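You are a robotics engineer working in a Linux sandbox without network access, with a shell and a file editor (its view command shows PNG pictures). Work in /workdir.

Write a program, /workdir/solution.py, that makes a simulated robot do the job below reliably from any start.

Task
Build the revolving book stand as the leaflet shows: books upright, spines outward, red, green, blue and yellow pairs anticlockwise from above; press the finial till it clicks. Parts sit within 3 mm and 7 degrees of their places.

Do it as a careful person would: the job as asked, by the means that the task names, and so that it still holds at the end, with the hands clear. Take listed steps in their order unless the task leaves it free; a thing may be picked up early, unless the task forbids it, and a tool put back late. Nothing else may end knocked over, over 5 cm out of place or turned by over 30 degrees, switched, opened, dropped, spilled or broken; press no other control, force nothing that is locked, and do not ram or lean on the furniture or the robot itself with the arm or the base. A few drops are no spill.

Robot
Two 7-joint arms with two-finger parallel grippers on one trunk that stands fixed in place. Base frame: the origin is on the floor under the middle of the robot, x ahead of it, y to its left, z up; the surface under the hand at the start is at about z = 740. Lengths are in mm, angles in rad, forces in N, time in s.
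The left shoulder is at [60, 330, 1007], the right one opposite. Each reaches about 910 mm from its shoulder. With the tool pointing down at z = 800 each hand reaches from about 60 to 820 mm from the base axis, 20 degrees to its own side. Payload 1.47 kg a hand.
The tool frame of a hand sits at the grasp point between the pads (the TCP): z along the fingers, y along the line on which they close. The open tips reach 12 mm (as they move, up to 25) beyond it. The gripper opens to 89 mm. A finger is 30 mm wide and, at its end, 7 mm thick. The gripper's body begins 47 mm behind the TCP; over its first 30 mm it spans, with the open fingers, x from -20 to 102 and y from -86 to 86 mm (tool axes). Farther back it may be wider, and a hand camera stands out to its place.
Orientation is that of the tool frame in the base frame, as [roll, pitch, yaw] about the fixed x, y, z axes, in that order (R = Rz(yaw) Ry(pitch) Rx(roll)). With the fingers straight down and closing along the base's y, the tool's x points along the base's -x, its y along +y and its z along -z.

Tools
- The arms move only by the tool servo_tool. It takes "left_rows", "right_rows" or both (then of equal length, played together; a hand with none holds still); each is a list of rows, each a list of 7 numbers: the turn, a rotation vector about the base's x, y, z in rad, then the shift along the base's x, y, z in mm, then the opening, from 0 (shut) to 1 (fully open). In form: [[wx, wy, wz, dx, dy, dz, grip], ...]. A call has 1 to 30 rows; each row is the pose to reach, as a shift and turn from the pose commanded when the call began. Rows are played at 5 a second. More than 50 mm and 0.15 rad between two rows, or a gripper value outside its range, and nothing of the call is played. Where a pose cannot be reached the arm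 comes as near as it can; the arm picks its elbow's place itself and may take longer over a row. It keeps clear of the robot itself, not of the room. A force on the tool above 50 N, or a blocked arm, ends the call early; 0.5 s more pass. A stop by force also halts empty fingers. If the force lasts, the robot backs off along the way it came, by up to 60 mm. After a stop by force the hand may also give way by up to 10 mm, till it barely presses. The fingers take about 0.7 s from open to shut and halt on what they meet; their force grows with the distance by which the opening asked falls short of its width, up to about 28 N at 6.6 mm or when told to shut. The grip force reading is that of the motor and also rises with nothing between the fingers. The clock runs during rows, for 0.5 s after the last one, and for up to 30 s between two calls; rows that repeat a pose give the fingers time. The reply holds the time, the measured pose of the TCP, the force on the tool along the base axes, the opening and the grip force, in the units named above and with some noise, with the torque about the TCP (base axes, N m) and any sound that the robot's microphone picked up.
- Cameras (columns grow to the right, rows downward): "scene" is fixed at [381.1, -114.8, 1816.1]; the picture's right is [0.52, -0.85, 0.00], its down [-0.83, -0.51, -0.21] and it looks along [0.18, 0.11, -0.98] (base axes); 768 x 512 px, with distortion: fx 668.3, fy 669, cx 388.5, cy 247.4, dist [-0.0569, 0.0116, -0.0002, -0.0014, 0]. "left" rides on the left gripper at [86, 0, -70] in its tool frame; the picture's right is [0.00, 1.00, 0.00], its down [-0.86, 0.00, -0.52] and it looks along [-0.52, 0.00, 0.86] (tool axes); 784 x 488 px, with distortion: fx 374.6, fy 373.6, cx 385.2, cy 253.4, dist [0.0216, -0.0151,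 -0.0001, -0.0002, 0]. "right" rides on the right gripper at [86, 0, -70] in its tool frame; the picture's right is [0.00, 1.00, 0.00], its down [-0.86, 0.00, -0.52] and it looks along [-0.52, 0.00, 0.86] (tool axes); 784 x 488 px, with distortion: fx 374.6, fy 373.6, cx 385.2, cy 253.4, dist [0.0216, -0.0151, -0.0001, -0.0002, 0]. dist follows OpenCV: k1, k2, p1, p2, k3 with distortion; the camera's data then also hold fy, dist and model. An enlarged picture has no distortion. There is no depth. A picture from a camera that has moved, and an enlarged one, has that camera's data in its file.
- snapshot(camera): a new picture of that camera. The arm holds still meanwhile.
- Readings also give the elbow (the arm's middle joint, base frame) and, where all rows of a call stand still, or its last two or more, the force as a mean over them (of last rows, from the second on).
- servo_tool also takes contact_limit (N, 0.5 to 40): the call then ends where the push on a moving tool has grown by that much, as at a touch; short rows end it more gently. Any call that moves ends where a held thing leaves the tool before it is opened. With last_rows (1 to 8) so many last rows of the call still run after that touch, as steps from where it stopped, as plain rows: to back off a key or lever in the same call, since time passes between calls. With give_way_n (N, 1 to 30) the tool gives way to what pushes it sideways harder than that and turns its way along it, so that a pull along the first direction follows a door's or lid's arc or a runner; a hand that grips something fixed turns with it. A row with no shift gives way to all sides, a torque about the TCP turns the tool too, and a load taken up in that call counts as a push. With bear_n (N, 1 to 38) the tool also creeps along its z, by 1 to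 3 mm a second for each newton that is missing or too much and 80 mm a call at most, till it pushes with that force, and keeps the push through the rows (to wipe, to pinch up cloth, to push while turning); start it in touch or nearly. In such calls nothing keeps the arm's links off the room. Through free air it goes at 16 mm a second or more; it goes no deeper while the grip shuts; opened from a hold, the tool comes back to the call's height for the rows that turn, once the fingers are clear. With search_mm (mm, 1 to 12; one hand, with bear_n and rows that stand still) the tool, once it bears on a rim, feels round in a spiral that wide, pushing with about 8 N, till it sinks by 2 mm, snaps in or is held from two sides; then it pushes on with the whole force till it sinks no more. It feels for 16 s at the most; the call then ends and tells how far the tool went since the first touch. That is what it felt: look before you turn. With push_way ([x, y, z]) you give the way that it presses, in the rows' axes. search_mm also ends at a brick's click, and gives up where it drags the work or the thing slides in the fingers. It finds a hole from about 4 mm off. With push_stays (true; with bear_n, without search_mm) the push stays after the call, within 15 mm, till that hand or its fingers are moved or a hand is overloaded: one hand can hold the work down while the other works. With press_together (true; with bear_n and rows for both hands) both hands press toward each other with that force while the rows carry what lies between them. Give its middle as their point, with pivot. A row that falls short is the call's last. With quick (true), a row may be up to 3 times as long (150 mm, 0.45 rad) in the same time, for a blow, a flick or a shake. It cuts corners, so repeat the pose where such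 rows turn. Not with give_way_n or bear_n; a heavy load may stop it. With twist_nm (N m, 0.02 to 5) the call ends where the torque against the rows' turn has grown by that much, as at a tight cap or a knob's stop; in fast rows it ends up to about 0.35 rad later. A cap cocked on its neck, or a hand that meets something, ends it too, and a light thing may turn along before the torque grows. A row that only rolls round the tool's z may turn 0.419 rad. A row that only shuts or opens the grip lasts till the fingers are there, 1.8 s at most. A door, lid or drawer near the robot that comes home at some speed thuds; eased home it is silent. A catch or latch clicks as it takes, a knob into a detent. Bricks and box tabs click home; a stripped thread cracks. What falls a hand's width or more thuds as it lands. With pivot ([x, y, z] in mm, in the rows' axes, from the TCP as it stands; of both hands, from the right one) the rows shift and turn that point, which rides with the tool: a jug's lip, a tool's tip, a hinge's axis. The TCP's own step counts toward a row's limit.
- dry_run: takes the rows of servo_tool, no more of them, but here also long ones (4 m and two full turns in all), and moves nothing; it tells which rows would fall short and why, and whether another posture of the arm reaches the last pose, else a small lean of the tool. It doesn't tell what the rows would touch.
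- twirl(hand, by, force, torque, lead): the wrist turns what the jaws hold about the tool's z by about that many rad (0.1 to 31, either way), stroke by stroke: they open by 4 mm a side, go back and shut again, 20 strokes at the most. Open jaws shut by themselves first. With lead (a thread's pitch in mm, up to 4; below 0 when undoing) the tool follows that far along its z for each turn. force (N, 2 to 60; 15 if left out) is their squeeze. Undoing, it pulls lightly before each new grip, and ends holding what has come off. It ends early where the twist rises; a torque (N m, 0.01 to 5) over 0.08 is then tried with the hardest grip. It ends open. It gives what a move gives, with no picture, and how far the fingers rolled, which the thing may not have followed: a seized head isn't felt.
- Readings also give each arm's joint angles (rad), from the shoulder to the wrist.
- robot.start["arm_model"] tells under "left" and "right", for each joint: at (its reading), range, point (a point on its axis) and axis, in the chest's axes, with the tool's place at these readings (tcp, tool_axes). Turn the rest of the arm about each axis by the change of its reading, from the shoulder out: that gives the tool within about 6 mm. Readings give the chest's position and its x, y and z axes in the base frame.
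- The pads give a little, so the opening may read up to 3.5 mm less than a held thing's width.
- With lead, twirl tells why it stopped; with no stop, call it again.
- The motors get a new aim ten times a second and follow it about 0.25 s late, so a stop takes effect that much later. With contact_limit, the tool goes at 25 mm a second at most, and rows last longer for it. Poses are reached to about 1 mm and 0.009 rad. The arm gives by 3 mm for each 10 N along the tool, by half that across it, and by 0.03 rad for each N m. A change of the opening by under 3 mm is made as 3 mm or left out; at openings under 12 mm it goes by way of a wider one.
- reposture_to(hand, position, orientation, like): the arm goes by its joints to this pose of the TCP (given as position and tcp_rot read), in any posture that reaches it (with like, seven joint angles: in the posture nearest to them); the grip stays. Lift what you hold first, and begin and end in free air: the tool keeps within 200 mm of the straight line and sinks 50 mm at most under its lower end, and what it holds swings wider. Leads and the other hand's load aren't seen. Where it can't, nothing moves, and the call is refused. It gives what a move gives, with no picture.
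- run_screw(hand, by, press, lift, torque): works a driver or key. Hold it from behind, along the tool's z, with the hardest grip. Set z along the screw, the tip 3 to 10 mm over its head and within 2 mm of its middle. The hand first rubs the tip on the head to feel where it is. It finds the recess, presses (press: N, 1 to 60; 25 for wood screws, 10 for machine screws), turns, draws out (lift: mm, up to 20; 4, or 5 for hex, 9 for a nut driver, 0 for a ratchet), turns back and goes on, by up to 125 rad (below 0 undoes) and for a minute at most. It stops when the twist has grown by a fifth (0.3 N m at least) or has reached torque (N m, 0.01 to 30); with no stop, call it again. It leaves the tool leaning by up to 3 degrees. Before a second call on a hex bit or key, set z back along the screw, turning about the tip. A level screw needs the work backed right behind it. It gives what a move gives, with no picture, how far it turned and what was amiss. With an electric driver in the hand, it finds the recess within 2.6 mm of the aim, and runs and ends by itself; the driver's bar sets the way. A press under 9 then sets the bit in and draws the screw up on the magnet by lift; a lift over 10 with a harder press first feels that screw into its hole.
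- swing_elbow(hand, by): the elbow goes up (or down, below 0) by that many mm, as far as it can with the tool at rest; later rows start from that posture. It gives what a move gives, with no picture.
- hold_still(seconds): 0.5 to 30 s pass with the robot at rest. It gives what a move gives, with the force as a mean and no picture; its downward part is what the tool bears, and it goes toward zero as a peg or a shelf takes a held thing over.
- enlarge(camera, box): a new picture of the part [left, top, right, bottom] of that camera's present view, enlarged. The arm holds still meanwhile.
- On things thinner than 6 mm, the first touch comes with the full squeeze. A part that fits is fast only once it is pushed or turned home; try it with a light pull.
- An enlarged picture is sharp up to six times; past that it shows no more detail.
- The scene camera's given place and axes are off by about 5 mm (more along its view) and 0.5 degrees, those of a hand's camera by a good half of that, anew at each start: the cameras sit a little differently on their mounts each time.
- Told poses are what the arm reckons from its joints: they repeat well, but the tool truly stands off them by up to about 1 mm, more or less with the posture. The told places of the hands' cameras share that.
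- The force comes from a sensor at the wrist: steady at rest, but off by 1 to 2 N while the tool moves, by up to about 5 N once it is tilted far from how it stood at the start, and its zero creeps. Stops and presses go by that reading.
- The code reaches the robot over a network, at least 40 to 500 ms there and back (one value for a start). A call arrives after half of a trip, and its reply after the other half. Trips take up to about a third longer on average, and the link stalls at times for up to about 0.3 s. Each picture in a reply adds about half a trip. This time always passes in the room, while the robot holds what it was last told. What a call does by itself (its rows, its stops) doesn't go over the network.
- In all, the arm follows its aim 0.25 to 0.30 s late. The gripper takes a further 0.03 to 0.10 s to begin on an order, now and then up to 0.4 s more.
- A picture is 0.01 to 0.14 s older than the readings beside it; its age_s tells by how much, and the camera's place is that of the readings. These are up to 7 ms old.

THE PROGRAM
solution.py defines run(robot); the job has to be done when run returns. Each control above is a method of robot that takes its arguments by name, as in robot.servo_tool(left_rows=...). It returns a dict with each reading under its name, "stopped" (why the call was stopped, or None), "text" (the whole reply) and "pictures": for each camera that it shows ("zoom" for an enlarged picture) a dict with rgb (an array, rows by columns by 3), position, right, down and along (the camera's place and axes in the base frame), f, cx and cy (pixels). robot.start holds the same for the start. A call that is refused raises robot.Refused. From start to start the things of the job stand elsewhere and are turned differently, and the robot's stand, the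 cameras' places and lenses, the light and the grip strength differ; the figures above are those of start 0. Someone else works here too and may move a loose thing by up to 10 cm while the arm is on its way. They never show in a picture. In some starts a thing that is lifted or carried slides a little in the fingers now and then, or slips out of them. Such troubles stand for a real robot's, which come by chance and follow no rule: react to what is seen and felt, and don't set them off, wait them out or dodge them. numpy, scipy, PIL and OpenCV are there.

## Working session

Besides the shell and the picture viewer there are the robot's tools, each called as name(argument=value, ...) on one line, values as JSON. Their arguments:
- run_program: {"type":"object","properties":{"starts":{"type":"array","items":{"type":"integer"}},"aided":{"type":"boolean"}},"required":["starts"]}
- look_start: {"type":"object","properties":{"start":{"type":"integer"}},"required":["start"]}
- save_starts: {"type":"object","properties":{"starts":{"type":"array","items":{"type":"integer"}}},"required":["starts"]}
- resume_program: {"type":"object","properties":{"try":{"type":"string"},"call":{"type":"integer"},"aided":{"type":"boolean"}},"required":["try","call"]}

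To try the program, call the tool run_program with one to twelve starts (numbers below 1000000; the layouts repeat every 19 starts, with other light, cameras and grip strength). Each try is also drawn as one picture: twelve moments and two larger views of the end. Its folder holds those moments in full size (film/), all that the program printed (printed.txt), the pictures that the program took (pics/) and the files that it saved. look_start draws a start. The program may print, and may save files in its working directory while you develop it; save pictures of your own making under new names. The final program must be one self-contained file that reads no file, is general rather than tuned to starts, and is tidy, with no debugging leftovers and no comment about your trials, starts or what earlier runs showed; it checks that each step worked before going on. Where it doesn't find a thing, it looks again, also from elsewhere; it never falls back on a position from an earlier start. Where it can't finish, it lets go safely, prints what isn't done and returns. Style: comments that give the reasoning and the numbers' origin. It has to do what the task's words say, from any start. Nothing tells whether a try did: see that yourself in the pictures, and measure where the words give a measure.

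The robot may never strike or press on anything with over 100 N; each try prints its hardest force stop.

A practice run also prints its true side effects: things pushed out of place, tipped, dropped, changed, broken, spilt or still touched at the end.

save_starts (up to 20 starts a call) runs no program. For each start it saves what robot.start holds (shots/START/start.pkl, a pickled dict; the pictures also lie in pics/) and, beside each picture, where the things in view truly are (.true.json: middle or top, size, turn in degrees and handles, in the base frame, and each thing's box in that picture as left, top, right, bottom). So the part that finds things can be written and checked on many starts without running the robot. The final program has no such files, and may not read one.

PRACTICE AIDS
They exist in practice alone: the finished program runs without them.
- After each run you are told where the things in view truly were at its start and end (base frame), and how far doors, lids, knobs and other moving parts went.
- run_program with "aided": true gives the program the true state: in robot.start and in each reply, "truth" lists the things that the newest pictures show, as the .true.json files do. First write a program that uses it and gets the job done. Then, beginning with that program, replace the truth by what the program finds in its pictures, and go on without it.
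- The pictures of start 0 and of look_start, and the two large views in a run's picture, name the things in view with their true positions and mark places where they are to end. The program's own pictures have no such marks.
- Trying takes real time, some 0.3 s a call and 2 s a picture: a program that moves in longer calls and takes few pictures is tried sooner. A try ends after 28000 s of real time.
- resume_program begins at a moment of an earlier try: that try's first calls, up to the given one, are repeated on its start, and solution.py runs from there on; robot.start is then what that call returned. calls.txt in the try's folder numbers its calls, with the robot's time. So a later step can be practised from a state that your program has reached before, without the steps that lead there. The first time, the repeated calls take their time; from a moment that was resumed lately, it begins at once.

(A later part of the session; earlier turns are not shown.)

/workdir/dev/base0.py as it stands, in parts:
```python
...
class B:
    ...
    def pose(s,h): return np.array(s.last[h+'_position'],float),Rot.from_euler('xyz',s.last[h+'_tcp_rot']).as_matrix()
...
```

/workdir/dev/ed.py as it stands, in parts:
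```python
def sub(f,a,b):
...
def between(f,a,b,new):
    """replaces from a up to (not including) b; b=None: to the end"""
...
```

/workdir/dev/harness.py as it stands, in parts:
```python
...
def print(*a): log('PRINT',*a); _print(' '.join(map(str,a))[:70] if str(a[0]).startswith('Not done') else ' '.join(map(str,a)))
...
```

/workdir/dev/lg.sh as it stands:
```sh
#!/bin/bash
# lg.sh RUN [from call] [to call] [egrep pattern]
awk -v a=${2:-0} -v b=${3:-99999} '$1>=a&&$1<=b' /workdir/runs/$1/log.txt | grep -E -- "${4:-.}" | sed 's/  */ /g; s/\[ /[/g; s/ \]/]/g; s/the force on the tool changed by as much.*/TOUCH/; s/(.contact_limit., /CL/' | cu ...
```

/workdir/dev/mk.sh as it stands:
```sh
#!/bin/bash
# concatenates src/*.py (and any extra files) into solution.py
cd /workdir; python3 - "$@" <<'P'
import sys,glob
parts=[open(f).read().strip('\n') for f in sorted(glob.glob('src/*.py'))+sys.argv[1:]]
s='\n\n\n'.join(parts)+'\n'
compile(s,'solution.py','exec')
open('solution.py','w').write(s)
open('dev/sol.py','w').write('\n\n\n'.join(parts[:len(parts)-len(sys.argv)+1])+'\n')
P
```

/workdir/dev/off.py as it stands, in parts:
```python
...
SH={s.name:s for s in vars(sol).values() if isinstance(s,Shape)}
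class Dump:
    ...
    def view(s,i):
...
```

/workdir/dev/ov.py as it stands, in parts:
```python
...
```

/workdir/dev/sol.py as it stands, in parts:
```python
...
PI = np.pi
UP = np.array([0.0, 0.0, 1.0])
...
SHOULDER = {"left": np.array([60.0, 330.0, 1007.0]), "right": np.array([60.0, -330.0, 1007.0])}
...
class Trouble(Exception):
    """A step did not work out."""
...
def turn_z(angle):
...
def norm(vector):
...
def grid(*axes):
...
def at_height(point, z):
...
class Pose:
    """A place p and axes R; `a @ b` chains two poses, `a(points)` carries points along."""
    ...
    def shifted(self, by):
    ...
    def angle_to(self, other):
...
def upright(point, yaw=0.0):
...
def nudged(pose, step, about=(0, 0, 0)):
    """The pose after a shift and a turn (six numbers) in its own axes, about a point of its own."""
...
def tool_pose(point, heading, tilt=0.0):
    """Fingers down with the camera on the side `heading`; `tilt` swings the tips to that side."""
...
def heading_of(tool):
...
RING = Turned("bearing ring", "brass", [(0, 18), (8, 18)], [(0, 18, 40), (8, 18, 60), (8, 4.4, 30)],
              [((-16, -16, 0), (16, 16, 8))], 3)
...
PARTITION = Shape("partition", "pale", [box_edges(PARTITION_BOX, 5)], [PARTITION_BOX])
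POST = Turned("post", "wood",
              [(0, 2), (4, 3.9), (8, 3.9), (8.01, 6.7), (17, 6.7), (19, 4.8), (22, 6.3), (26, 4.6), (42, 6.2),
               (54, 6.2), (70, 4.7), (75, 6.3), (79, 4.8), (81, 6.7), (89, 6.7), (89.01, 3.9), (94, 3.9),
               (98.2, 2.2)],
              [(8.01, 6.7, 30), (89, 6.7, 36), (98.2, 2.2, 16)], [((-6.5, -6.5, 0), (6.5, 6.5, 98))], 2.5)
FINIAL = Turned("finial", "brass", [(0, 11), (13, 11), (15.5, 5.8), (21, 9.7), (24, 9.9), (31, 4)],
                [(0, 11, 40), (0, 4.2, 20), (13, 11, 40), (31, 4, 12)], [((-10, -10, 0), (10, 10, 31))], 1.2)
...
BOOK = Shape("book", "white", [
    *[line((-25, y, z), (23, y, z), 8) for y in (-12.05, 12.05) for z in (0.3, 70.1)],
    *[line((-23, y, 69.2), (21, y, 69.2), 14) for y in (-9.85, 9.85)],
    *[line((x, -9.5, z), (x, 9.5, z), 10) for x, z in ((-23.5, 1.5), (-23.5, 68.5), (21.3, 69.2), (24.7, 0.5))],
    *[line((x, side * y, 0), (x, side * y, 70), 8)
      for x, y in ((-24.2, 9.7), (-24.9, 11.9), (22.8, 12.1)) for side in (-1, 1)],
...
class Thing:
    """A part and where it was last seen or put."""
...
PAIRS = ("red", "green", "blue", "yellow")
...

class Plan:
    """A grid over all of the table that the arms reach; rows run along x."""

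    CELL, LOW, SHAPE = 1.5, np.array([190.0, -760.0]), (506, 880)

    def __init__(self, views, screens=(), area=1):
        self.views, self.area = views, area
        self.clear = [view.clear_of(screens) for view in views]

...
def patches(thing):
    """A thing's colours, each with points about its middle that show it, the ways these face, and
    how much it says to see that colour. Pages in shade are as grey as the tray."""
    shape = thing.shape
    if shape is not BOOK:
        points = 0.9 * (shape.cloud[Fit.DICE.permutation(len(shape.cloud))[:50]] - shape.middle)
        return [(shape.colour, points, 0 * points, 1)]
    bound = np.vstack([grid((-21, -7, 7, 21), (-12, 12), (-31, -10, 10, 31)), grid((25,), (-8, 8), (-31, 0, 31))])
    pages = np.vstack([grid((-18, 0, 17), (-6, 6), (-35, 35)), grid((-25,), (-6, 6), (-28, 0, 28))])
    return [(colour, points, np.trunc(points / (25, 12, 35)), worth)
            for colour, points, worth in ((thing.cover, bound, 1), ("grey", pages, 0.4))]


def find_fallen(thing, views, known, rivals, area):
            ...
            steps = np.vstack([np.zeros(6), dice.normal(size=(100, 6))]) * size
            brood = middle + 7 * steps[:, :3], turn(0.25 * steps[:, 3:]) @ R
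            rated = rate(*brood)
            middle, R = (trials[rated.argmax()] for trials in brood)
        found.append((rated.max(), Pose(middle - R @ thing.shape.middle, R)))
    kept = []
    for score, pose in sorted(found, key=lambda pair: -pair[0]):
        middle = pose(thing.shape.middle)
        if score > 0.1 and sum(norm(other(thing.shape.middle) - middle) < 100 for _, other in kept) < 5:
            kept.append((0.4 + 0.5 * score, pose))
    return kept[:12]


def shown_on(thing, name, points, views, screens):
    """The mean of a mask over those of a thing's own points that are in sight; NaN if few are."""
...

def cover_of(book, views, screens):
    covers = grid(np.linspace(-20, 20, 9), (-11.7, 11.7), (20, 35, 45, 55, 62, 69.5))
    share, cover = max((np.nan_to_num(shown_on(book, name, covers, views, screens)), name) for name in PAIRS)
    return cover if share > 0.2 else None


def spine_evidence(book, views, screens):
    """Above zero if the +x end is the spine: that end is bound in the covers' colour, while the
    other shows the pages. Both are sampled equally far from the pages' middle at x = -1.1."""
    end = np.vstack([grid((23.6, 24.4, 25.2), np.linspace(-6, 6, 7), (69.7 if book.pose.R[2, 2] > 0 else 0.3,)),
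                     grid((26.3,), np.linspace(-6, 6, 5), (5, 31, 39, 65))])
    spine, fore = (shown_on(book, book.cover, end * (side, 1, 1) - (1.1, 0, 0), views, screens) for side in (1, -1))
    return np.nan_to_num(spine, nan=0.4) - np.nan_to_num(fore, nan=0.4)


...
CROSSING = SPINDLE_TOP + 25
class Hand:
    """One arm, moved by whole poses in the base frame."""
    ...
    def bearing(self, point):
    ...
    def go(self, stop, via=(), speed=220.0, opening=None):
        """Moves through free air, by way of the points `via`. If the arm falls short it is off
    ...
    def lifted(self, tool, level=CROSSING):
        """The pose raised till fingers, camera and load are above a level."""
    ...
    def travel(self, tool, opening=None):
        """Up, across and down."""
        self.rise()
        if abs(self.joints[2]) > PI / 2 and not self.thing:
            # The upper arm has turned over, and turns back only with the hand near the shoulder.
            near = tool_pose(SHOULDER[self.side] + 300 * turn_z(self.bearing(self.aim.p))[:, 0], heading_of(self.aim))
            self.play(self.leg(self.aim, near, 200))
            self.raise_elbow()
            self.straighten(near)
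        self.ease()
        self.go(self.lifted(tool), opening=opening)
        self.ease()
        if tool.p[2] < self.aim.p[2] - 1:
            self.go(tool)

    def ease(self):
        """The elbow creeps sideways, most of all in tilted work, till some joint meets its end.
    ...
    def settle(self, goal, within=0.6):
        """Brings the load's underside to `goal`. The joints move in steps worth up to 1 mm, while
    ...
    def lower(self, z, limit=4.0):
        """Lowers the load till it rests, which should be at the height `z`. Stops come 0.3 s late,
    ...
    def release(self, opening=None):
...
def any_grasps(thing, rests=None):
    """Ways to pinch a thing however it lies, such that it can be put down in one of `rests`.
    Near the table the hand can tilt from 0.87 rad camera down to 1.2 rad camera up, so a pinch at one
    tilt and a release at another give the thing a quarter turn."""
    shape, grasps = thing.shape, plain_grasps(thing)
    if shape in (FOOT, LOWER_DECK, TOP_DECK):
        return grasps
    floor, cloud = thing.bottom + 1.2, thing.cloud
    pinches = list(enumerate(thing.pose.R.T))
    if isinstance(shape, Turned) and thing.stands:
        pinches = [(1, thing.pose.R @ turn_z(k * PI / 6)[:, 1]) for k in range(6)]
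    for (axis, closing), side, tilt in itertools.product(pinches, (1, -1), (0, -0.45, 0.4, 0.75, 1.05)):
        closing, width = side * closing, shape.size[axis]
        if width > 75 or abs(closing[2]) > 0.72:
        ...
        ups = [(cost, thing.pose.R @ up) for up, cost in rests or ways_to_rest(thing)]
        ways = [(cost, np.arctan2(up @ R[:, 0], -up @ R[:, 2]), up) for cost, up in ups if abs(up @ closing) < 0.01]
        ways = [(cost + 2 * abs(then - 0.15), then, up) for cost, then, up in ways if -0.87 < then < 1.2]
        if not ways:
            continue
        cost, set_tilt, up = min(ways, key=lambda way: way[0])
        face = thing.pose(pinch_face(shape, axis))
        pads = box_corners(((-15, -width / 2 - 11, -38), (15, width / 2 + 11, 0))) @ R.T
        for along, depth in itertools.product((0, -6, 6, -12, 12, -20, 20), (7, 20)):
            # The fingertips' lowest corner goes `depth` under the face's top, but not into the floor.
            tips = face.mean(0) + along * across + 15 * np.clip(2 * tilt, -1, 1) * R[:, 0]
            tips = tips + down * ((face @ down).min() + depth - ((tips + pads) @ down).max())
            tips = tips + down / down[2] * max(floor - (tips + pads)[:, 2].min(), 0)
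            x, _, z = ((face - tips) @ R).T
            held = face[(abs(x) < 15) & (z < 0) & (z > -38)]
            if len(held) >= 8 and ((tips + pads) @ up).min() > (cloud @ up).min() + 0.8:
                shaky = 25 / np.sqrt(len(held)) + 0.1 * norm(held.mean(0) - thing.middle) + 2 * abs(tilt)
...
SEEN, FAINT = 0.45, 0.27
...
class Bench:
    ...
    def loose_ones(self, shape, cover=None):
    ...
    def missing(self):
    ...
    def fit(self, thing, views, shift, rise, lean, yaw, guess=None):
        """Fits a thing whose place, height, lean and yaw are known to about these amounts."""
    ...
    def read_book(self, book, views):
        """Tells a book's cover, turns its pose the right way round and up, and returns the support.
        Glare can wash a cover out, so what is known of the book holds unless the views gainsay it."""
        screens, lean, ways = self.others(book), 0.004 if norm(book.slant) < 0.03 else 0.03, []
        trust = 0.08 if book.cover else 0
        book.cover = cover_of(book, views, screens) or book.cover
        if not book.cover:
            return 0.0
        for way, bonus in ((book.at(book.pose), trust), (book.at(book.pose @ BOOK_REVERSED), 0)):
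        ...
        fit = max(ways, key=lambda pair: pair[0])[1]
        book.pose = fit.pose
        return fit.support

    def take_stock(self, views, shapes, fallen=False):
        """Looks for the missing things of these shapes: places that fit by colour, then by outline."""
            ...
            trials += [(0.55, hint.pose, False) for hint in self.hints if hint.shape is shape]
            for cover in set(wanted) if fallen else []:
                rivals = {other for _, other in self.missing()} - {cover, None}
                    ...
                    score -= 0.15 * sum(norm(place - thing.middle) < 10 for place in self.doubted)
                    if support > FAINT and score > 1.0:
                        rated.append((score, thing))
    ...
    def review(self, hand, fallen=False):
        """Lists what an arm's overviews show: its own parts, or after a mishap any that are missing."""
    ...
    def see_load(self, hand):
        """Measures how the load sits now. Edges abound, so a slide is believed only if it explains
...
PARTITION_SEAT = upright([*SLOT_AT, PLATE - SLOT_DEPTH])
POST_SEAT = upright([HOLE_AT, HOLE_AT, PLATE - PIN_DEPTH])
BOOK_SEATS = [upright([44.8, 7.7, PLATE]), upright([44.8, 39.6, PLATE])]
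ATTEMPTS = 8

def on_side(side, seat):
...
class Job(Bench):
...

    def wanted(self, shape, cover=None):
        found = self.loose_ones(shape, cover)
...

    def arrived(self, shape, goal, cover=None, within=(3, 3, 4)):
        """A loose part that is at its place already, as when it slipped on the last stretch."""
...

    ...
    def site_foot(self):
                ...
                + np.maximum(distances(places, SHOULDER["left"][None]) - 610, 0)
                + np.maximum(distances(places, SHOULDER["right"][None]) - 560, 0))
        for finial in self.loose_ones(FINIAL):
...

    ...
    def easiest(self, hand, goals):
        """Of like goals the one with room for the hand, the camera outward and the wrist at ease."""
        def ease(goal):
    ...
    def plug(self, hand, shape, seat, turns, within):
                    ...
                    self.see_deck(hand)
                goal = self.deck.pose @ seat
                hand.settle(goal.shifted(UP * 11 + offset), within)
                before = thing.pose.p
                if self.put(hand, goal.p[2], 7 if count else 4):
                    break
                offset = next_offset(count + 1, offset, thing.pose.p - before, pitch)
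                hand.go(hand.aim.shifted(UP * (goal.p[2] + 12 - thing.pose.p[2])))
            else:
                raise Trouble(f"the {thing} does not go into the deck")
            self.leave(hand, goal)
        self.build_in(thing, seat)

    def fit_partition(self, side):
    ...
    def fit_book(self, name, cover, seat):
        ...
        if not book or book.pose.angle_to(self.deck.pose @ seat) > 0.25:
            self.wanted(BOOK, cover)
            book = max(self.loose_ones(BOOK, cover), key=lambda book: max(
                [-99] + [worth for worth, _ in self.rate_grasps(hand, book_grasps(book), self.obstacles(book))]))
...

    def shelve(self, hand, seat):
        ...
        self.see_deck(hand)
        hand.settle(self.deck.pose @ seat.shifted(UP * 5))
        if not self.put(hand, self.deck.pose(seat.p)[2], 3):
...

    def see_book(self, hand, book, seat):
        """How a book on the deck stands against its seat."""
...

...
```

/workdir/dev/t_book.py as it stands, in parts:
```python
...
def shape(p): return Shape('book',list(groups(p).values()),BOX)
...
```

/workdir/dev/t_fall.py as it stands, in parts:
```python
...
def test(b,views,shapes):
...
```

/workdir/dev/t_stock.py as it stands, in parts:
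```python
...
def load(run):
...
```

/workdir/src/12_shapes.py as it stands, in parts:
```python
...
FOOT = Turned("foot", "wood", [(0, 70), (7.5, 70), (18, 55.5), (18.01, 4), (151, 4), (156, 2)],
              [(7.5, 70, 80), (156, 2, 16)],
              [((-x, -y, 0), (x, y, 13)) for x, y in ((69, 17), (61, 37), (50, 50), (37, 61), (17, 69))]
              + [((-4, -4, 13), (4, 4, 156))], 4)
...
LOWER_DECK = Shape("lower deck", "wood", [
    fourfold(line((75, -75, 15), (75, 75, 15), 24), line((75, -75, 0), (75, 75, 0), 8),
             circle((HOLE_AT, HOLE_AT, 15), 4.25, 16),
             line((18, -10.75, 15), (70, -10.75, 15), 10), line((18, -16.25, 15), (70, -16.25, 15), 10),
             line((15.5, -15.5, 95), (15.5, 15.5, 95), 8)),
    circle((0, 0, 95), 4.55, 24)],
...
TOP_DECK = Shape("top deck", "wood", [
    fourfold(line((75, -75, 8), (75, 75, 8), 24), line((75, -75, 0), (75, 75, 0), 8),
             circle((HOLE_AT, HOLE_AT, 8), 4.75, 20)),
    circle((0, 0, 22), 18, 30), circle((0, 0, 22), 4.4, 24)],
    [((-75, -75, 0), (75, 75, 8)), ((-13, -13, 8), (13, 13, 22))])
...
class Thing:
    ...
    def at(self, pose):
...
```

```bash
cd /workdir && cat src/14_view.py; cat dev/t_fall.py
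```

```text
# ---------------------------------------------------------------------------------------------
# Pictures, and fitting a shape's edges to them.
# ---------------------------------------------------------------------------------------------

# Ranges of hue (degrees) and saturation, and the least brightness, sampled from the kit. Pale wood
# loses its colour in glare; only its brightness then tells it from the grey tray.
COLOURS = {
    "wood": [(14, 33, 0.33, 1, 25)], "pale": [(31, 64, 0.25, 0.6, 80), (31, 64, 0.1, 0.6, 200)],
    "brass": [(33, 60, 0.55, 1, 30)], "white": [(-40, 320, 0, 0.24, 175)],
    "grey": [(-40, 320, 0, 0.12, 40), (0, 75, 0, 0.24, 40)], "felt": [(75, 195, 0.05, 0.42, 12)],
    "red": [(-30, 13, 0.36, 1, 35)], "green": [(85, 170, 0.38, 1, 25)], "blue": [(200, 255, 0.3, 1, 25)],
    "yellow": [(38, 66, 0.42, 1, 60)]}
PAIRS = ("red", "green", "blue", "yellow")
FELT_TINT = np.array([0.833, 1.0, 0.85])


def camera_pose(picture):
    u, _, v = np.linalg.svd(np.array([picture[axis] for axis in ("right", "down", "along")], float).T)
    return Pose(picture["position"], u @ v)


class View:
    """One picture of a hand camera, freed of lens distortion."""

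    def __init__(self, picture, hand):
        self.hand, self.tool = hand, hand.pose
        self.fingers = finger_boxes(hand.opening)
        self.load = [hand.thing.at(hand.thing.pose)] if hand.thing else []
        # The camera's data count from a pixel's corner, OpenCV from its middle.
        self.K = np.array([[picture["f"], 0, picture["cx"] - 0.5],
                           [0, picture.get("fy", picture["f"]), picture["cy"] - 0.5], [0, 0, 1]])
        self.rgb = np.ascontiguousarray(picture["rgb"], np.uint8)
        self.size = self.rgb.shape[1::-1]
        if picture.get("dist") is not None:
            maps = cv2.initUndistortRectifyMap(self.K, np.array(picture["dist"], float), None, self.K,
                                               self.size, cv2.CV_32FC1)
            self.rgb = cv2.remap(self.rgb, *maps, cv2.INTER_CUBIC, borderMode=cv2.BORDER_REPLICATE)
        self.smooth = cv2.GaussianBlur(self.rgb.astype(np.float32), (0, 0), 0.9)
        self.told = camera_pose(picture)
        self.masks = {}

    @property
    def camera(self):
        return self.told @ self.hand.mount

    def project(self, points):
        q = self.camera.inverse()(np.atleast_2d(points)) @ self.K.T
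        return q[:, :2] / np.maximum(q[:, 2:], 1.0)

    def sees(self, points, screens=()):
        """Which points lie in the picture, hidden neither by the fingers nor by other things."""
        pixels = self.project(points)
        seen = (pixels > 3).all(1) & (pixels < np.subtract(self.size, 4)).all(1)
        for pose, boxes in [(self.tool, self.fingers)] + [(t.pose, t.shape.boxes) for t in screens]:
            back = pose.inverse()
            seen &= ~behind_boxes(back(points), back(self.camera.p), boxes)
        return seen

    def clear_of(self, screens):
        """Where the picture shows neither the fingers nor these things."""
        mask, camera = np.ones(self.size[::-1], np.uint8), self.camera
        for pose, boxes in [(self.tool, self.fingers)] + [(t.pose, t.shape.boxes) for t in screens]:
            for low, high in boxes:
                points = pose(box_points((np.add(low, -3), np.add(high, 3)), 60))
                points = points[camera.inverse()(points)[:, 2] > 20]
                if len(points):
                    cv2.fillConvexPoly(mask, cv2.convexHull(self.project(points).astype(np.int32)), 0)
        return mask.astype(np.float32)

    def felt_balance(self):
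        """Channel gains that give the table's felt its usual tint, undoing the colour cast."""
        r, g, b = self.smooth.transpose(2, 0, 1)
        felt = np.median(self.smooth[(g > 1.06 * r) & (g > b) & (g < 1.7 * r)], axis=0)
        return np.clip(np.nan_to_num(FELT_TINT * felt[1] / felt, nan=1.0), 0.8, 1.25)

    def mask(self, name):
        if name not in self.masks:
            self.masks[name] = self.segment(name)
        return self.masks[name]

    def segment(self, name):
        """Where the picture shows a colour; "dark" is a hole or slot in wood. "paper" is no mask
        but the log of the weakest channel, in which paper outshines any cover in the same light."""
        if name == "paper":
            return np.log(self.smooth.min(2) + 10)
        if name == "dark":
            red = self.smooth[..., 0]
            around = cv2.morphologyEx(red, cv2.MORPH_CLOSE, np.ones((25, 25), np.uint8))
            return (red < 0.5 * around).astype(np.float32)
        balanced = (self.smooth * self.hand.balance).astype(np.float32)
        hue, saturation, value = cv2.split(cv2.cvtColor(balanced, cv2.COLOR_RGB2HSV))
        hue = (hue + 40) % 360 - 40
        return np.float32(np.any([(hue >= h0) & (hue <= h1) & (saturation >= s0) & (saturation <= s1)
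                                  & (value >= darkest) for h0, h1, s0, s1, darkest in COLOURS[name]], axis=0))

    def shows(self, name, points, screens=()):
        """The colour mask at those points that are in sight."""
        u, v = np.round(self.project(points)[self.sees(points, screens)]).astype(int).T
        return self.mask(name)[v, u]

    def edges_across(self, pixels, normals, reach):
        """Offsets and strengths (0 to 1) of the six clearest edges along each normal."""
        steps = np.arange(-reach - 1, reach + 1.01, 0.5)
        along = np.c_[normals[:, 1], -normals[:, 0]]
        lanes = []
        for aside in (-1.5, 0, 1.5):
            at = ((pixels + aside * along)[:, None] + steps[:, None] * normals[:, None]).astype(np.float32)
            lanes.append(cv2.remap(self.smooth, at[..., 0], at[..., 1], cv2.INTER_CUBIC,
                                   borderMode=cv2.BORDER_REPLICATE))
        mean = sum(lanes) / 3
        slope = np.linalg.norm(mean[:, 2:] - mean[:, :-2], axis=2)
        askew = np.linalg.norm(lanes[2] - lanes[0], axis=2)[:, 2:-2] / 3
        before, here, after = slope[:, :-2], slope[:, 1:-1], slope[:, 2:]
        # Grain alone gives slopes of about 2 grey levels a pixel; edges that run askew count less.
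        clear = np.maximum(here - 1.5 * askew - 1.5, 0) * (here >= before) * (here > after)
        offsets = steps[2:-2] + 0.25 * (before - after) / np.minimum(before - 2 * here + after, -1e-3)
        best = np.argsort(-clear, axis=1)[:, :6]
        clear = np.take_along_axis(clear, best, 1)
        return np.take_along_axis(offsets, best, 1) * (clear > 0), clear / (clear + 4)


class Edges:
    """A shape's outline laid over one picture, with the picture's edges near each sample."""

    def __init__(self, shape, pose, view, spread=0, about=(0, 0, 0), screens=()):
        samples = shape.outline(pose.inverse()(view.camera.p))
        screens = [*screens, *(load for load in view.load if load.shape.name != shape.name)]
        samples = samples[view.sees(pose(samples[:, :3]), screens)]
        self.view, self.points, self.directions = view, samples[:, :3], samples[:, 3:]
        self.pixels = view.project(pose(self.points))
        along = view.project(pose(self.points + 0.05 * self.directions)) - self.pixels
        self.normals = np.c_[-along[:, 1], along[:, 0]] / (np.hypot(*along.T)[:, None] + 1e-12)
        self.jacobian = np.stack([self.shift(nudged(pose, 1e-3 * axis, about)) * 1e3
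                                  for axis in np.eye(6)], axis=1)
        # An edge is good to about 0.7 pixels, and the models to about 0.2 mm.
        self.blur = np.full(len(samples), np.hypot(0.7, 0.2 * view.K[0, 0] / norm(pose.p - view.camera.p)))
        self.offsets = self.strengths = np.zeros((0, 6))
        if len(samples):
            reach = np.linalg.norm(self.jacobian * spread, axis=1).max() * 2.5 + 7 * self.blur[0]
            self.offsets, self.strengths = view.edges_across(self.pixels, self.normals, min(int(reach), 120))

    def evidence(self):
        """How many samples lie on a strong edge. Faint edges are everywhere, and count little."""
        return (self.strengths ** 2 / (1 + (self.offsets / (2.5 * self.blur[:, None])) ** 2)).max(1).sum()

    def traced(self):
        """The samples that have a clear edge within about a millimetre, each moved exactly onto it."""
        worth = self.strengths / (1 + (self.offsets / (5 * self.blur[:, None])) ** 2)
        across, by = self.jacobian[:, :3], self.offsets[np.arange(len(worth)), worth.argmax(1)]
        moved = self.points + across * (by / ((across ** 2).sum(1) + 1e-9))[:, None]
        return np.c_[moved, self.directions][worth.max(1) > 0.4]

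    def shift(self, pose):
        return ((self.view.project(pose(self.points)) - self.pixels) * self.normals).sum(1)


class Fit:
    """The pose near `guess` at which a shape's outline lies best on the pictures' edges.

    `spread` tells how far off the guess may be (three shifts, three turns, in the shape's axes).
    A cloud of trial poses that shrinks round the best one gets past stray edges; least squares
    then finish. `met` tells which samples of the visible outline lie on an edge, and `support`
    their share: under 0.35 where the thing is not, 0.45 to 0.98 where it is."""

    DICE = np.random.default_rng(0)

    def __init__(self, shape, guess, views, spread, about=(0, 0, 0), screens=(), start=np.zeros(6)):
        spread, about = np.maximum(spread, 1e-6), np.array(about, float)
        self.step, self.support, self.stretch = start.copy(), 0.0, 0.0
        self.pose = nudged(guess, self.step, about)
        for share, slack in [(1, 1), (0.6, 1), (0.35, 1), (0.2, 1), (0.1, 1), (0, 3), (0, 2), (0, 1), (0, 1)]:
            self.edges = [Edges(shape, self.pose, view, share * spread, about, screens) for view in views]
            J, blur, offsets, strengths = (np.concatenate([getattr(e, name) for e in self.edges])
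                                           for name in ("jacobian", "blur", "offsets", "strengths"))
            if len(J) < 4:
                return
            if share:
                trials = np.vstack([np.zeros(6), self.DICE.normal(size=(500, 6))]) * share * spread
                width = np.hypot(blur, 0.3 * share * np.linalg.norm(J * spread, axis=1))
                moved = (trials @ J.T / width).astype(np.float32)
                near = np.zeros_like(moved)
                for offset, strength in zip(np.float32(offsets.T / width), np.float32(strengths.T)):
                    near = np.maximum(near, strength / (1 + (moved - offset) ** 2))
                self.step += trials[np.argmax(near.mean(1) - 0.002 * (((self.step + trials) / spread) ** 2).sum(1))]
            else:
                weights = strengths / (1 + (offsets / (slack * blur[:, None])) ** 2) ** 2
                self.matched = offsets[np.arange(len(J)), weights.argmax(1)]
                self.weight = weights.max(1) / blur ** 2
                normal = J.T @ (J * self.weight[:, None]) + np.diag(spread ** -2.0)
                self.step += np.linalg.solve(normal, J.T @ (self.weight * self.matched) - self.step / spread ** 2)
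            self.pose = nudged(guess, self.step, about)
        self.met = ((abs(offsets) < 1.5 * blur[:, None]) & (strengths > 0.25)).any(1)
        self.support, self.stretch = float(self.met.sum() / max(len(J), 25)), ((self.step / spread) ** 2).sum()


def best_fit(shape, guess, views, spread, about=(0, 0, 0), screens=()):
    """A fit can settle on a parallel edge, so a doubtful one is tried again from where it ended."""
    best = Fit(shape, guess, views, spread, about, screens)
    for _ in range(3):
        if best.support > 0.9:
            break
        best = max(best, Fit(shape, guess, views, spread, about, screens, best.step), key=lambda f: f.support)
    return best


def calibrate(hand, fits, level):
    """Finds how the camera sits on its mount: only with the right mount do views of the deck
    from several headings and places agree. Returns the deck's pose and the misfit in pixels."""
    deck = upright(at_height(np.mean([fit.pose.p for fit in fits], axis=0), level), fits[0].pose.yaw)

    def misses(x):
        hand.mount = nudged(Pose(), x[:6])
        return np.concatenate([(fit.edges[0].shift(nudged(deck, x[6:])) - fit.matched) * np.sqrt(fit.weight)
                               for fit in fits])

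    # The mount is told to 3 mm and 0.3 degrees; the deck lies level at a known height.
    spread = np.array([3, 3, 3, 0.005, 0.005, 0.005, 9, 9, 0.05, 0.001, 0.001, 0.1])
    x = np.zeros(12)
    for _ in range(4):
        miss = misses(x)
        J = np.stack([(misses(x + 1e-4 * axis) - miss) * 1e4 for axis in np.eye(12)], axis=1)
        x -= np.linalg.solve(J.T @ J + np.diag(spread ** -2.0), J.T @ miss + x / spread ** 2)
    return nudged(deck, x[6:]), float(np.sqrt(np.mean(misses(x) ** 2)))
from t_stock import *
import sol
def test(b,views,shapes):
    ff=sol.find_fallen
    def spy(*a):
        t=time.time(); r=ff(*a); print(' ',a[0],'%.1fs'%(time.time()-t),' | '.join('%.2f %s'%((s-.4)*2,p(a[0].shape.middle).round()) for s,p in r[:6])); return r
    sol.find_fallen=spy; n=len(b.loose); t=time.time()
    b.take_stock(views,shapes,True); sol.find_fallen=ff
    for x in b.loose[n:]: print('  ->',x,x.middle,'up',x.pose.R[2],'bottom %.1f'%x.bottom,'s %.2f'%b.recognise(x,views,1))
    print('  %.0fs'%(time.time()-t)); del b.loose[n:]
if __name__=='__main__':
    b,T=load('013_start33'); b.review(b.right); b.review(b.left); print(b.missing(),[(t.shape.name,t.pose.p) for t in b.table.fixtures])
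    cv2.imwrite('a.png',np.uint8(b.table.area*100+b.table.felt*150)[::-1,::-1])
    D=Dump('013_start33'); b.loose=[t for t in b.loose if t.shape in(BOOK,FINIAL,TOP_DECK)]
    def stand(b,deck,posts):
        b.built=[Thing(FOOT,upright(at_height(deck.p,740))),Thing(RING,upright(at_height(deck.p,758))),Thing(LOWER_DECK,deck)]+[Thing(PARTITION,deck@on_side(k,PARTITION_SEAT)) for k in range(4)]+[Thing(POST,deck@on_side(k,POST_SEAT)) for k in range(posts)]
    stand(b,upright([459.5,-128,766],np.radians(-7)),3)
    for v in (114,127,139): test(b,[D.view(i) for i in range(v,v+4)],[POST])
    b,T=load('013_start34'); b.review(b.right); b.review(b.left); print(b.missing())
    D=Dump('013_start34'); b.loose=[t for t in b.loose if t.shape in(FINIAL,TOP_DECK) or t.cover=='yellow']
    deck=upright([520.4,-68.9,766],np.radians(3)); stand(b,deck,4)
    b.built+=[Thing(BOOK,deck@on_side(s+2,seat),c) for s,c in enumerate(PAIRS) for seat in BOOK_SEATS][:5]
    for v in (173,177,181): test(b,[D.view(i) for i in range(v,v+4)],[BOOK])
```

```bash
cd /workdir/dev && export OMP_NUM_THREADS=1 OPENBLAS_NUM_THREADS=1 && cat ed.py && cat > t_pages.py <<'E'
from off import *
import os
pages = np.vstack([grid((-18, -9, 0, 9, 17), (-6, 0, 6), (0, 70)), grid((-25.2,), (-6, 0, 6), (7, 21, 35, 49, 63))])
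rim=grid(np.linspace(-20, 20, 9), (-11.2, 11.2), (0,70)); rim=np.vstack([rim,grid((-25.1,),(-11.2,11.2),np.linspace(5,65,9))])
side=grid(np.linspace(-20, 20, 9), (-11.7, 11.7), (20, 35, 45, 55, 62))
out=[]
for r in sys.argv[1:]:
    D=Dump(r); seen=set(); cache={}
    for k,f in enumerate(D.fits):
        if f['shape']!='book' or f['support']<.27 or D.views[f['views'][0]]['load']: continue
        P=Pose(*f['pose']); key=(tuple(f['views']),tuple((P(BOOK.middle)/15).round()))
        if key in seen: continue
        seen.add(key)
        for i in f['views']:
            if i not in cache: cache[i]=D.view(i)
        V=[cache[i] for i in f['views']]; S=[Thing(SH[n],Pose(p,R)) for n,p,R in f['screens']]; b=Thing(BOOK,P)
        c=cover_of(b,V,S)
        if not c: continue
        out.append((r,k,len(V),f['support'],c,b.middle,shown_on(b,c,pages,V,S),[shown_on(b,n,rim,V,S) for n in PAIRS],[shown_on(b,n,side,V,S) for n in PAIRS]))
        if len(cache)>8: cache={}
pickle.dump(out,open('/tmp/pages.pkl','wb'))
E
python3 t_pages.py $(cd ../runs; ls -d 020_*) && python3 - <<'E'
import pickle,numpy as np
np.set_printoptions(precision=2,suppress=True,linewidth=170)
O=pickle.load(open('/tmp/pages.pkl','rb'))
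cl=[o for o in O if o[4]=='blue' and o[5][1]<-500 and o[3]<.62]
g=[o for o in O if o[3]>.62]
print(len(g),np.nanpercentile([o[6] for o in g],[50,90,99,100]))
print([(o[0][-2:],o[2],round(o[3],2),round(float(o[6]),2)) for o in cl])
P=("red", "green", "blue", "yellow")
for o in g:
    r,s=np.nan_to_num(o[7]),np.nan_to_num(o[8]); t=np.sort(r+s)
    if P[np.argmax(r+s)]!=o[4] or t[-1]-t[-2]<.45: print(o[0][-2:],o[1],o[2],o[4],r,s)
E
```

```text
def sub(f,a,b):
    f='/workdir/src/'+[x for x in __import__('os').listdir('/workdir/src') if x.startswith(str(f))][0]
    s=open(f).read(); assert s.count(a)==1,(f,a,s.count(a)); open(f,'w').write(s.replace(a,b))
def between(f,a,b,new):
    """replaces from a up to (not including) b; b=None: to the end"""
    f='/workdir/src/'+[x for x in __import__('os').listdir('/workdir/src') if x.startswith(str(f))][0]
    s=open(f).read(); assert s.count(a)==1,(f,a,s.count(a)); i=s.index(a); j=s.index(b,i+1) if b else len(s)
    open(f,'w').write(s[:i]+new+s[j:])
641 [0.   0.07 0.27 0.49]
[('47', 4, 0.28, 0.67), ('47', 4, 0.3, 0.75), ('47', 4, 0.33, 0.71), ('47', 4, 0.41, 1.0), ('47', 4, 0.56, 0.6), ('47', 4, 0.48, 0.54), ('47', 4, 0.29, 0.42), ('47', 4, 0.28, 0.94), ('47', 4, 0.38, 0.61), ('47', 4, 0.27, 0.84), ('47', 4, 0.28, 0.61), ('48', 4, 0.34, 0.79), ('48', 4, 0.27, 0.38), ('48', 4, 0.32, 0.65), ('48', 4, 0.31, 0.61), ('48', 4, 0.49, 0.67), ('48', 4, 0.43, 1.0), ('48', 4, 0.4, 0.91), ('48', 4, 0.35, 0.48), ('48', 4, 0.33, 0.54), ('49', 4, 0.28, 0.25), ('49', 4, 0.29, 0.33), ('52', 4, 0.29, 0.32), ('53', 4, 0.3, 0.58), ('61', 4, 0.33, 0.23), ('62', 4, 0.29, 0.42), ('62', 4, 0.28, 0.44)]
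47 396 1 yellow [0.   0.71 0.   0.09] [0.   0.   0.   0.42]
47 406 4 green [0.   0.16 0.   0.03] [0.   0.36 0.   0.09]
47 411 1 yellow [0.   0.71 0.   0.11] [0.   0.   0.   0.49]
47 412 1 yellow [0.   0.71 0.   0.11] [0.   0.   0.   0.49]
47 422 4 green [0.   0.15 0.   0.07] [0.   0.28 0.   0.06]
47 445 1 yellow [0.   0.71 0.   0.09] [0.  0.  0.  0.4]
47 456 4 green [0.   0.21 0.   0.01] [0.   0.34 0.   0.1 ]
47 464 1 yellow [0.   0.71 0.   0.11] [0.  0.  0.  0.6]
47 478 4 green [0.   0.16 0.   0.07] [0.   0.27 0.   0.05]
47 483 1 yellow [0.   0.8  0.   0.09] [0.   0.   0.   0.51]
47 496 4 green [0.   0.14 0.   0.02] [0.   0.39 0.   0.17]
48 371 1 green [0.  0.4 0.  0. ] [0. 0. 0. 0.]
48 372 1 green [0.  0.4 0.  0. ] [0. 0. 0. 0.]
49 3 4 green [0.   0.09 0.   0.  ] [0.   0.33 0.   0.  ]
50 138 4 blue [0.1  0.   0.26 0.  ] [0.18 0.   0.42 0.  ]
```

```bash
cd /workdir/dev && export OMP_NUM_THREADS=1 OPENBLAS_NUM_THREADS=1 && W=150 ./lg.sh 020_start47 220 228 | grep -v PICK | tail -11; python3 ov.py 020_start47 3 420 $(W=150 ./lg.sh 020_start47 218 220 'fit#.*partition' | sed 's/.*fit#\([0-9]*\).*/\1/' | tail -2)
```

```text
220 353 fit#158 partition [59] s=0.99 [395.17 68.34 753.91] yaw 0.48 lean [21.28 -59.73] step [0.44 -0.2 0.26] [0.18 0.36 -0.31]
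221 355 . l ser 4 [0. 0. 110.1] -> [412.9, 26.7, 946.3] F [0.2, 0.3, -0.4] o 60.50 j357 [-0.18 0. -0.52] 
222 356 . l ser 5 [4.8 9.8 5.6] -> [417.4, 36.6, 951.7] F [1.7, 0.3, -1.2] o 60.50 j357 [-0.28 0.44 -0.92] 
223 357 . l swi 1 [0 0 0] -> [417.5, 36.4, 951.8] F [1.8, 0.2, -1.2] o 60.50 j357 [-0.28 0.44 -0.92] 
224 362 . l ser 20 [0. -0.1 -97.2] CL5) -> [418.1, 36.5, 854.4] F [0.8, 0.4, -0.7] o 60.50 j357 [-0.27 0.72 -1.2] 
225 364 . l ser 5 [0. 0. -24.3] CL5) -> [417.5, 36.3, 830.1] F [1.8, 0.6, -1.3] o 60.50 j357 [-0.25 0.83 -1.29] 
226 366 . l ser 8 [-4.6 -1.6 -36.7] CL5) -> [413.5, 34.1, 793.7] F [1.6, 0.5, -0.7] o 60.50 j357 [-0.19 1. -1.44] 
227 368 . l ser 1 [0. 0. 0.] -> [414.1, 35.5, 795.3] F [2.4, 2.6, 4.2] o 0.00 j357 [-0.2 1. -1.44] 
228 369 . l ser 1 [0. 0. 0.] -> [414.1, 35.9, 795.1] F [1.4, 0.8, -0.8] o 60.10 j357 [-0.2 0.99 -1.44] 
228 369 PRINT partition 4, attempt 1: the fingers missed the partition
```

View /workdir/dev/a.png

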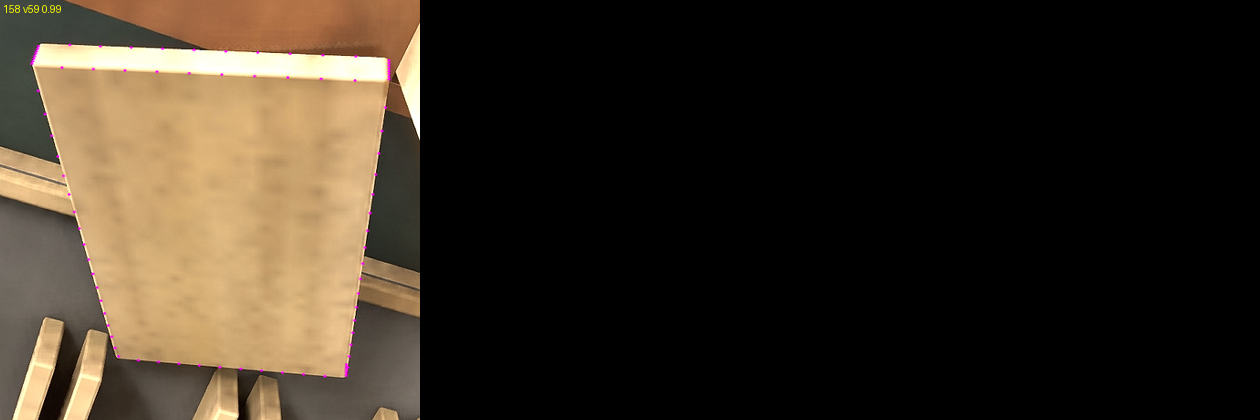

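```bash
cd /workdir/dev && export OMP_NUM_THREADS=1 OPENBLAS_NUM_THREADS=1 && python3 - <<'E'
from ed import *
sub(25,"(0, -6, 6, -12, 12, -20, 20), (7, 20))","(0, -6, 6, -12, 12, -20, 20), (7, 19, 31))")
between(16,"def cover_of(","def spine_evidence(",'''def cover_of(book, views, screens):
    """A cover's face takes on the tint of its neighbours, so its edges count as much."""
    faces = grid(np.linspace(-20, 20, 9), (-11.7, 11.7), (20, 35, 45, 55, 62))
    edges = np.vstack([grid(np.linspace(-20, 20, 9), (-11.2, 11.2), (0, 70)),
                       grid((-25.1,), (-11.2, 11.2), np.linspace(5, 65, 9))])
    share, cover = max((np.nansum([shown_on(book, name, points, views, screens) for points in (faces, edges)])
                        + 0.35 * (name == book.cover), name) for name in PAIRS)
    return cover if share > 0.3 else None


''')
sub(16,'''    pages = np.vstack([grid((-18, 0, 17), (-6, 6), (-35, 35)), grid((-25,), (-6, 6), (-28, 0, 28))])
''','')
sub(16,'("grey", pages, 0.4)','("grey", PAGES, 0.4)')
sub(16,'''class Plan:''','''# Points, from a book's middle, on the three sides that show its pages.
PAGES = np.vstack([grid((-18, 0, 17), (-6, 6), (-35, 35)), grid((-25,), (-6, 6), (-28, 0, 28))])


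class Plan:''')
sub(16,'''            kept.append((0.4 + 0.5 * score, pose))
    return kept[:12]''','''            # Colour leaves the lean open by some 20 degrees, and most things end flat on a face.
            flat = nudged(pose, np.r_[0, 0, 0, thing.at(pose).slant], thing.shape.middle)
            kept += [(0.4 + 0.5 * score, pose), (0.4 + 0.5 * score, flat)]
    return kept[:24]''')
sub(16,"for _, other in kept) < 5:","for _, other in kept) < 10:")
sub(30,"cover_of(book, views, screens) or book.cover","cover_of(book, views, screens)")
sub(30,'''        book.pose = fit.pose
        return fit.support
''','''        book.pose = fit.pose
        # The blue cloth has a book's colour and edges enough, but no pages.
        return fit.support - np.fmax(shown_on(book, book.cover, PAGES + BOOK.middle, views, screens) - 0.15, 0)
''')
sub(30,"for cover in set(wanted) if fallen else []:","for cover in set(wanted) if fallen else []:")
sub(30,'''                    if support > FAINT and score > 1.0:''','''                    if support > FAINT and score > 1.0 and (thing.stands or shape not in BROAD):''')
sub(25,"if shape in (FOOT, LOWER_DECK, TOP_DECK):","if shape in BROAD:")
sub(20,'''        if abs(self.joints[2]) > PI / 2 and not self.thing:
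            # The upper arm has turned over, and turns back only with the hand near the shoulder.
            near = tool_pose(SHOULDER[self.side] + 300 * turn_z(self.bearing(self.aim.p))[:, 0], heading_of(self.aim))
''','''        if abs(self.joints[4]) > 2.4 or (abs(self.joints[2]) > PI / 2 and not self.thing):
            # Forearm or upper arm has turned over. That can be undone with the hand near the shoulder.
            near = tool_pose(SHOULDER[self.side] + 300 * turn_z(self.bearing(self.aim.p))[:, 0], heading_of(self.aim))
            near = self.lifted(near, CROSSING + 50)
''')
sub(40,'- 560, 0))','- 540, 0))')
sub(40,'ATTEMPTS = 8','ATTEMPTS = 12')
between(40,"    def wanted(","    def arrived(",'''    def wanted(self, shape, cover=None, ease=lambda thing: 0):
        """A loose part of a kind: one that has fallen beside the stand, where it may be in the way,
        or else the easiest."""
        found = self.loose_ones(shape, cover)
        if not found:
            raise Trouble(f"no {Thing(shape, None, cover)} is in sight")
        return max(found, key=lambda thing: (norm((thing.middle - self.spindle)[:2]) < 150, ease(thing)))

''')
sub(40,'''            self.wanted(BOOK, cover)
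            book = max(self.loose_ones(BOOK, cover), key=lambda book: max(''','''            book = self.wanted(BOOK, cover, lambda book: max(''')
between(40,"        hand.settle(self.deck.pose @ seat.shifted(UP * 5))","    def see_book(",'''        goal = self.deck.pose @ seat
        for _ in range(4):
            hand.settle(goal.shifted(UP * 5))
            hand.lower(goal.p[2], 3)
            # A book that has sagged in the fingers meanwhile leans the wrong way.
            self.see_load(hand)
            if hand.thing.pose.p[2] < goal.p[2] + 3 and hand.thing.pose.angle_to(goal) < 0.035:
                hand.release(30)
                return hand.go(hand.aim.shifted(goal.R[:, 0] * 8 + UP * 22), speed=60)
        raise Trouble(f"the {hand.thing} does not go down onto the deck")

''')
E
grep -n "SAME_UPSIDE_DOWN =\|^WEIGHTS" -A1 -B2 ../src/12_shapes.py
```

```text
146-    [((-23.2, -11.6, 1.4), (24.4, 11.6, 68.3))], bulk=[((-25, -12, 0), (25, 12, 70))])
147-BOOK_REVERSED = upright([-2.2, 0, 0], PI)    # turned end for end about the middle of its pages
148:SAME_UPSIDE_DOWN = (RING, PARTITION, POST)
149:WEIGHTS = {FOOT: 11.5, LOWER_DECK: 3.0, TOP_DECK: 1.7}    # N, by the wrist's sensor; the rest weigh under 1
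150-
```

```bash
cd /workdir/dev && export OMP_NUM_THREADS=1 OPENBLAS_NUM_THREADS=1 && python3 - <<'E'
from ed import *
sub(12,"SAME_UPSIDE_DOWN = (RING, PARTITION, POST)\n","SAME_UPSIDE_DOWN = (RING, PARTITION, POST)\nBROAD = (FOOT, LOWER_DECK, TOP_DECK)    # too broad to tip over, or to be turned over\n")
E
./mk.sh; cat > t_fall2.py <<'E'
from t_fall import *
b,T=load('020_start47'); b.review(b.right); b.review(b.left); print(b.missing())
D=Dump('020_start47'); b.loose=[t for t in b.loose if t.shape in(FINIAL,TOP_DECK) or t.cover=='yellow' or (t.cover=='blue' and t.pose.p[0]<550)]
deck=upright([383,-83.9,766],np.radians(-1.8))
b.built=[Thing(FOOT,upright(at_height(deck.p,740))),Thing(RING,upright(at_height(deck.p,758))),Thing(LOWER_DECK,deck)]+[Thing(PARTITION,deck@on_side(k,PARTITION_SEAT)) for k in range(4)]+[Thing(POST,deck@on_side(k,POST_SEAT)) for k in range(4)]
b.built+=[Thing(BOOK,deck@on_side(s+2,seat),c) for s,c in enumerate(PAIRS) for seat in BOOK_SEATS][:4]
for v in (238,242): test(b,[D.view(i) for i in range(v,v+4)],[BOOK])
E
python3 t_fall2.py 2>&1 | cut -c1-220; python3 t_fall.py 2>&1 | grep -- '->'; W=200 ./lg.sh 020_start48 32 32 'lower deck \[6'; W=200 ./lg.sh 020_start57 30 34 'lower deck \[6'; for r in 49 51 52; do W=200 ./lg.sh 020_start$r 0 9999 'PRINT' | head -8; done
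```

```text
[(<sol.Turned object at 0x7eff73667b10>, None)]
  blue book 0.9s 0.33 [505. -79. 769.] | 0.33 [505. -79. 769.] | 0.32 [503. -80. 768.] | 0.32 [503. -80. 768.] | 0.26 [491. -79. 772.] | 0.26 [491. -79. 772.]
  -> blue book [504.35 -78.89 764.86] up [-1.  0. -0.] bottom 739.7 s 0.79
  21s
  blue book 0.9s 0.52 [ 547. -586.  793.] | 0.52 [ 547. -586.  793.] | 0.50 [ 542. -582.  783.] | 0.50 [ 542. -582.  783.] | 0.50 [ 547. -592.  780.] | 0.50 [ 547. -592.  780.]
  14s
  -> post [ 420.56 -342.25  792.55] up [0.26 0.29 0.92] bottom 746.6 s 0.69
  -> post [ 421.67 -342.1   793.69] up [ 0.38 -0.04  0.92] bottom 747.7 s 0.68
  -> blue book [639.03 -23.59 764.77] up [-1.    0.01  0.01] bottom 739.2 s 0.80
  -> blue book [639.52 -23.51 766.36] up [-1.   -0.01  0.01] bottom 740.9 s 0.72
32 59 fit#30 lower deck [6, 7, 8, 9] s=0.36 [356.41 242.67 747.57] yaw -0.26 lean [0.03 0.44] step [1.44 1.03 2.56] [-0.44 0.03 -0.26]
32 59 fit#31 lower deck [6, 7, 8, 9] s=0.53 [519.73 240.89 758.11] yaw 0.07 lean [-0.01 0.15] step [1.22 2.01 -7.89] [-0.15 -0.01 0.07]
32 57 fit#33 lower deck [6, 7, 8, 9] s=0.55 [674.32 304.7 744.43] yaw -2.98 lean [-0.23 0.02] step [-0.36 -0.29 -0.57] [-0.01 -0.23 -0.48]
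32 57 fit#34 lower deck [6, 7, 8, 9] s=0.27 [505.25 310.35 748.39] yaw -2.88 lean [0.02 -0.23] step [-1.26 0.6 3.39] [0.23 0.03 -0.38]
615 870 PRINT yellow book 2, attempt 1: no yellow book is in sight
389 522 PRINT partition 3, attempt 1: the partition does not go into the deck
409 563 PRINT partition 3, attempt 2: the partition is not where it was seen
973 1408 PRINT the top deck, attempt 1: the top deck does not sit in the fingers as it should
96 203 PRINT the lower deck, attempt 1: no finial is in sight
236 425 PRINT partition 3, attempt 1: the left arm met something
237 426 PRINT partition 3, attempt 2: the left arm met something
479 717 PRINT partition 3, attempt 3: the partition does not go into the deck
498 755 PRINT partition 3, attempt 4: the partition is not where it was seen
577 880 PRINT partition 4, attempt 1: the partition slipped out of the fingers
616 959 PRINT partition 4, attempt 2: the left arm fell short of its aim
620 963 PRINT partition 4, attempt 3: the left arm fell short of its aim
```

```bash
cd /workdir/dev && export OMP_NUM_THREADS=1 OPENBLAS_NUM_THREADS=1 && python3 t_fall.py 2>&1 | cut -c1-110 | grep -v '^  [0-9]*s$'; W=200 ./lg.sh 020_start51 960 974 'fit#|SEE|LOWER' | tail -8
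```

```text
[(<sol.Turned object at 0x7f2427e46d70>, None)] [('leaflet', array([ 703., -103.,  740.])), ('left tray', arra
  post 0.7s 0.45 [ 516. -293.  783.] | 0.45 [ 516. -293.  783.] | 0.45 [ 517. -293.  781.] | 0.45 [ 517. -293.
  post 0.6s 0.59 [ 419. -342.  789.] | 0.59 [ 419. -342.  789.] | 0.59 [ 420. -342.  792.] | 0.59 [ 420. -342.
  -> post [ 420.56 -342.25  792.55] up [0.26 0.29 0.92] bottom 746.6 s 0.69
  post 0.6s 0.64 [ 420. -342.  791.] | 0.64 [ 420. -342.  791.] | 0.64 [ 422. -342.  786.] | 0.64 [ 422. -342.
  -> post [ 421.67 -342.1   793.69] up [ 0.38 -0.04  0.92] bottom 747.7 s 0.68
[]
  blue book 0.9s 0.25 [639. -26. 767.] | 0.25 [639. -26. 767.] | 0.24 [640. -25. 767.] | 0.24 [640. -25. 767.]
  -> blue book [639.03 -23.59 764.77] up [-1.    0.01  0.01] bottom 739.2 s 0.80
  blue book 0.9s 0.51 [ 600. -602.  784.] | 0.51 [ 600. -602.  784.] | 0.48 [ 587. -581.  794.] | 0.48 [ 587. 
  blue book 0.9s 0.16 [639. -18. 789.] | 0.16 [639. -18. 789.] | 0.16 [636.  -8. 815.] | 0.16 [636.  -8. 815.]
  -> blue book [639.52 -23.51 766.36] up [-1.   -0.01  0.01] bottom 740.9 s 0.72
969 1402 SEE_LOAD top deck n 90 moved [2.49 -0.04 1.04] [-0.04 1.19 0.24]
972 1408 LOWER top deck None [480.63 -119.07 871.82] 861.00
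973 1408 fit#578 top deck [249] s=0.32 [480.68 -119.28 872.03] yaw 0.46 lean [-0.36 0.06] step [-0.03 0. 0.07] [-0. 0.01 0.]
973 1408 fit#579 top deck [249] s=0.36 [480.72 -119.27 872.22] yaw 0.46 lean [-0.36 0.06] step [0.01 0. 0.26] [-0. 0.02 0.]
973 1408 fit#580 top deck [249] s=0.34 [480.45 -119.28 872.19] yaw 0.46 lean [0.53 0.07] step [0.06 0. 0.25] [-0. 0.9 -0.]
973 1408 fit#581 top deck [249] s=0.34 [480.81 -119.27 872.13] yaw 0.46 lean [-0.71 0.06] step [-0.02 0. 0.16] [-0. -0.34 0.]
973 1408 fit#582 top deck [249] s=0.26 [480.68 -119.35 872.03] yaw 0.30 lean [-0.36 0.25] step [-0. 0. 0.] [-0.19 -0. -0.16]
973 1408 SEE_LOAD top deck n 90 moved [-0.03 -0. -0.07] [0. -0.01 0.]
```

```bash
cd /workdir && cat > dev/mini.py <<'E'
def run(robot):
    robot.start["pictures"]={s:robot.snapshot(camera=s)["pictures"][s] for s in ("left","right")}
    h=Hand(robot,"left"); print(h.joints)
    h.travel(tool_pose([460,300,960],0.5)); print(h.joints,h.pose.p,h.reply['clock'])
    h.travel(tool_pose([460,-130,960],-1.5)); print(h.joints,h.pose.p)
E
dev/mk.sh dev/mini.py
```

```text
(no output)
```

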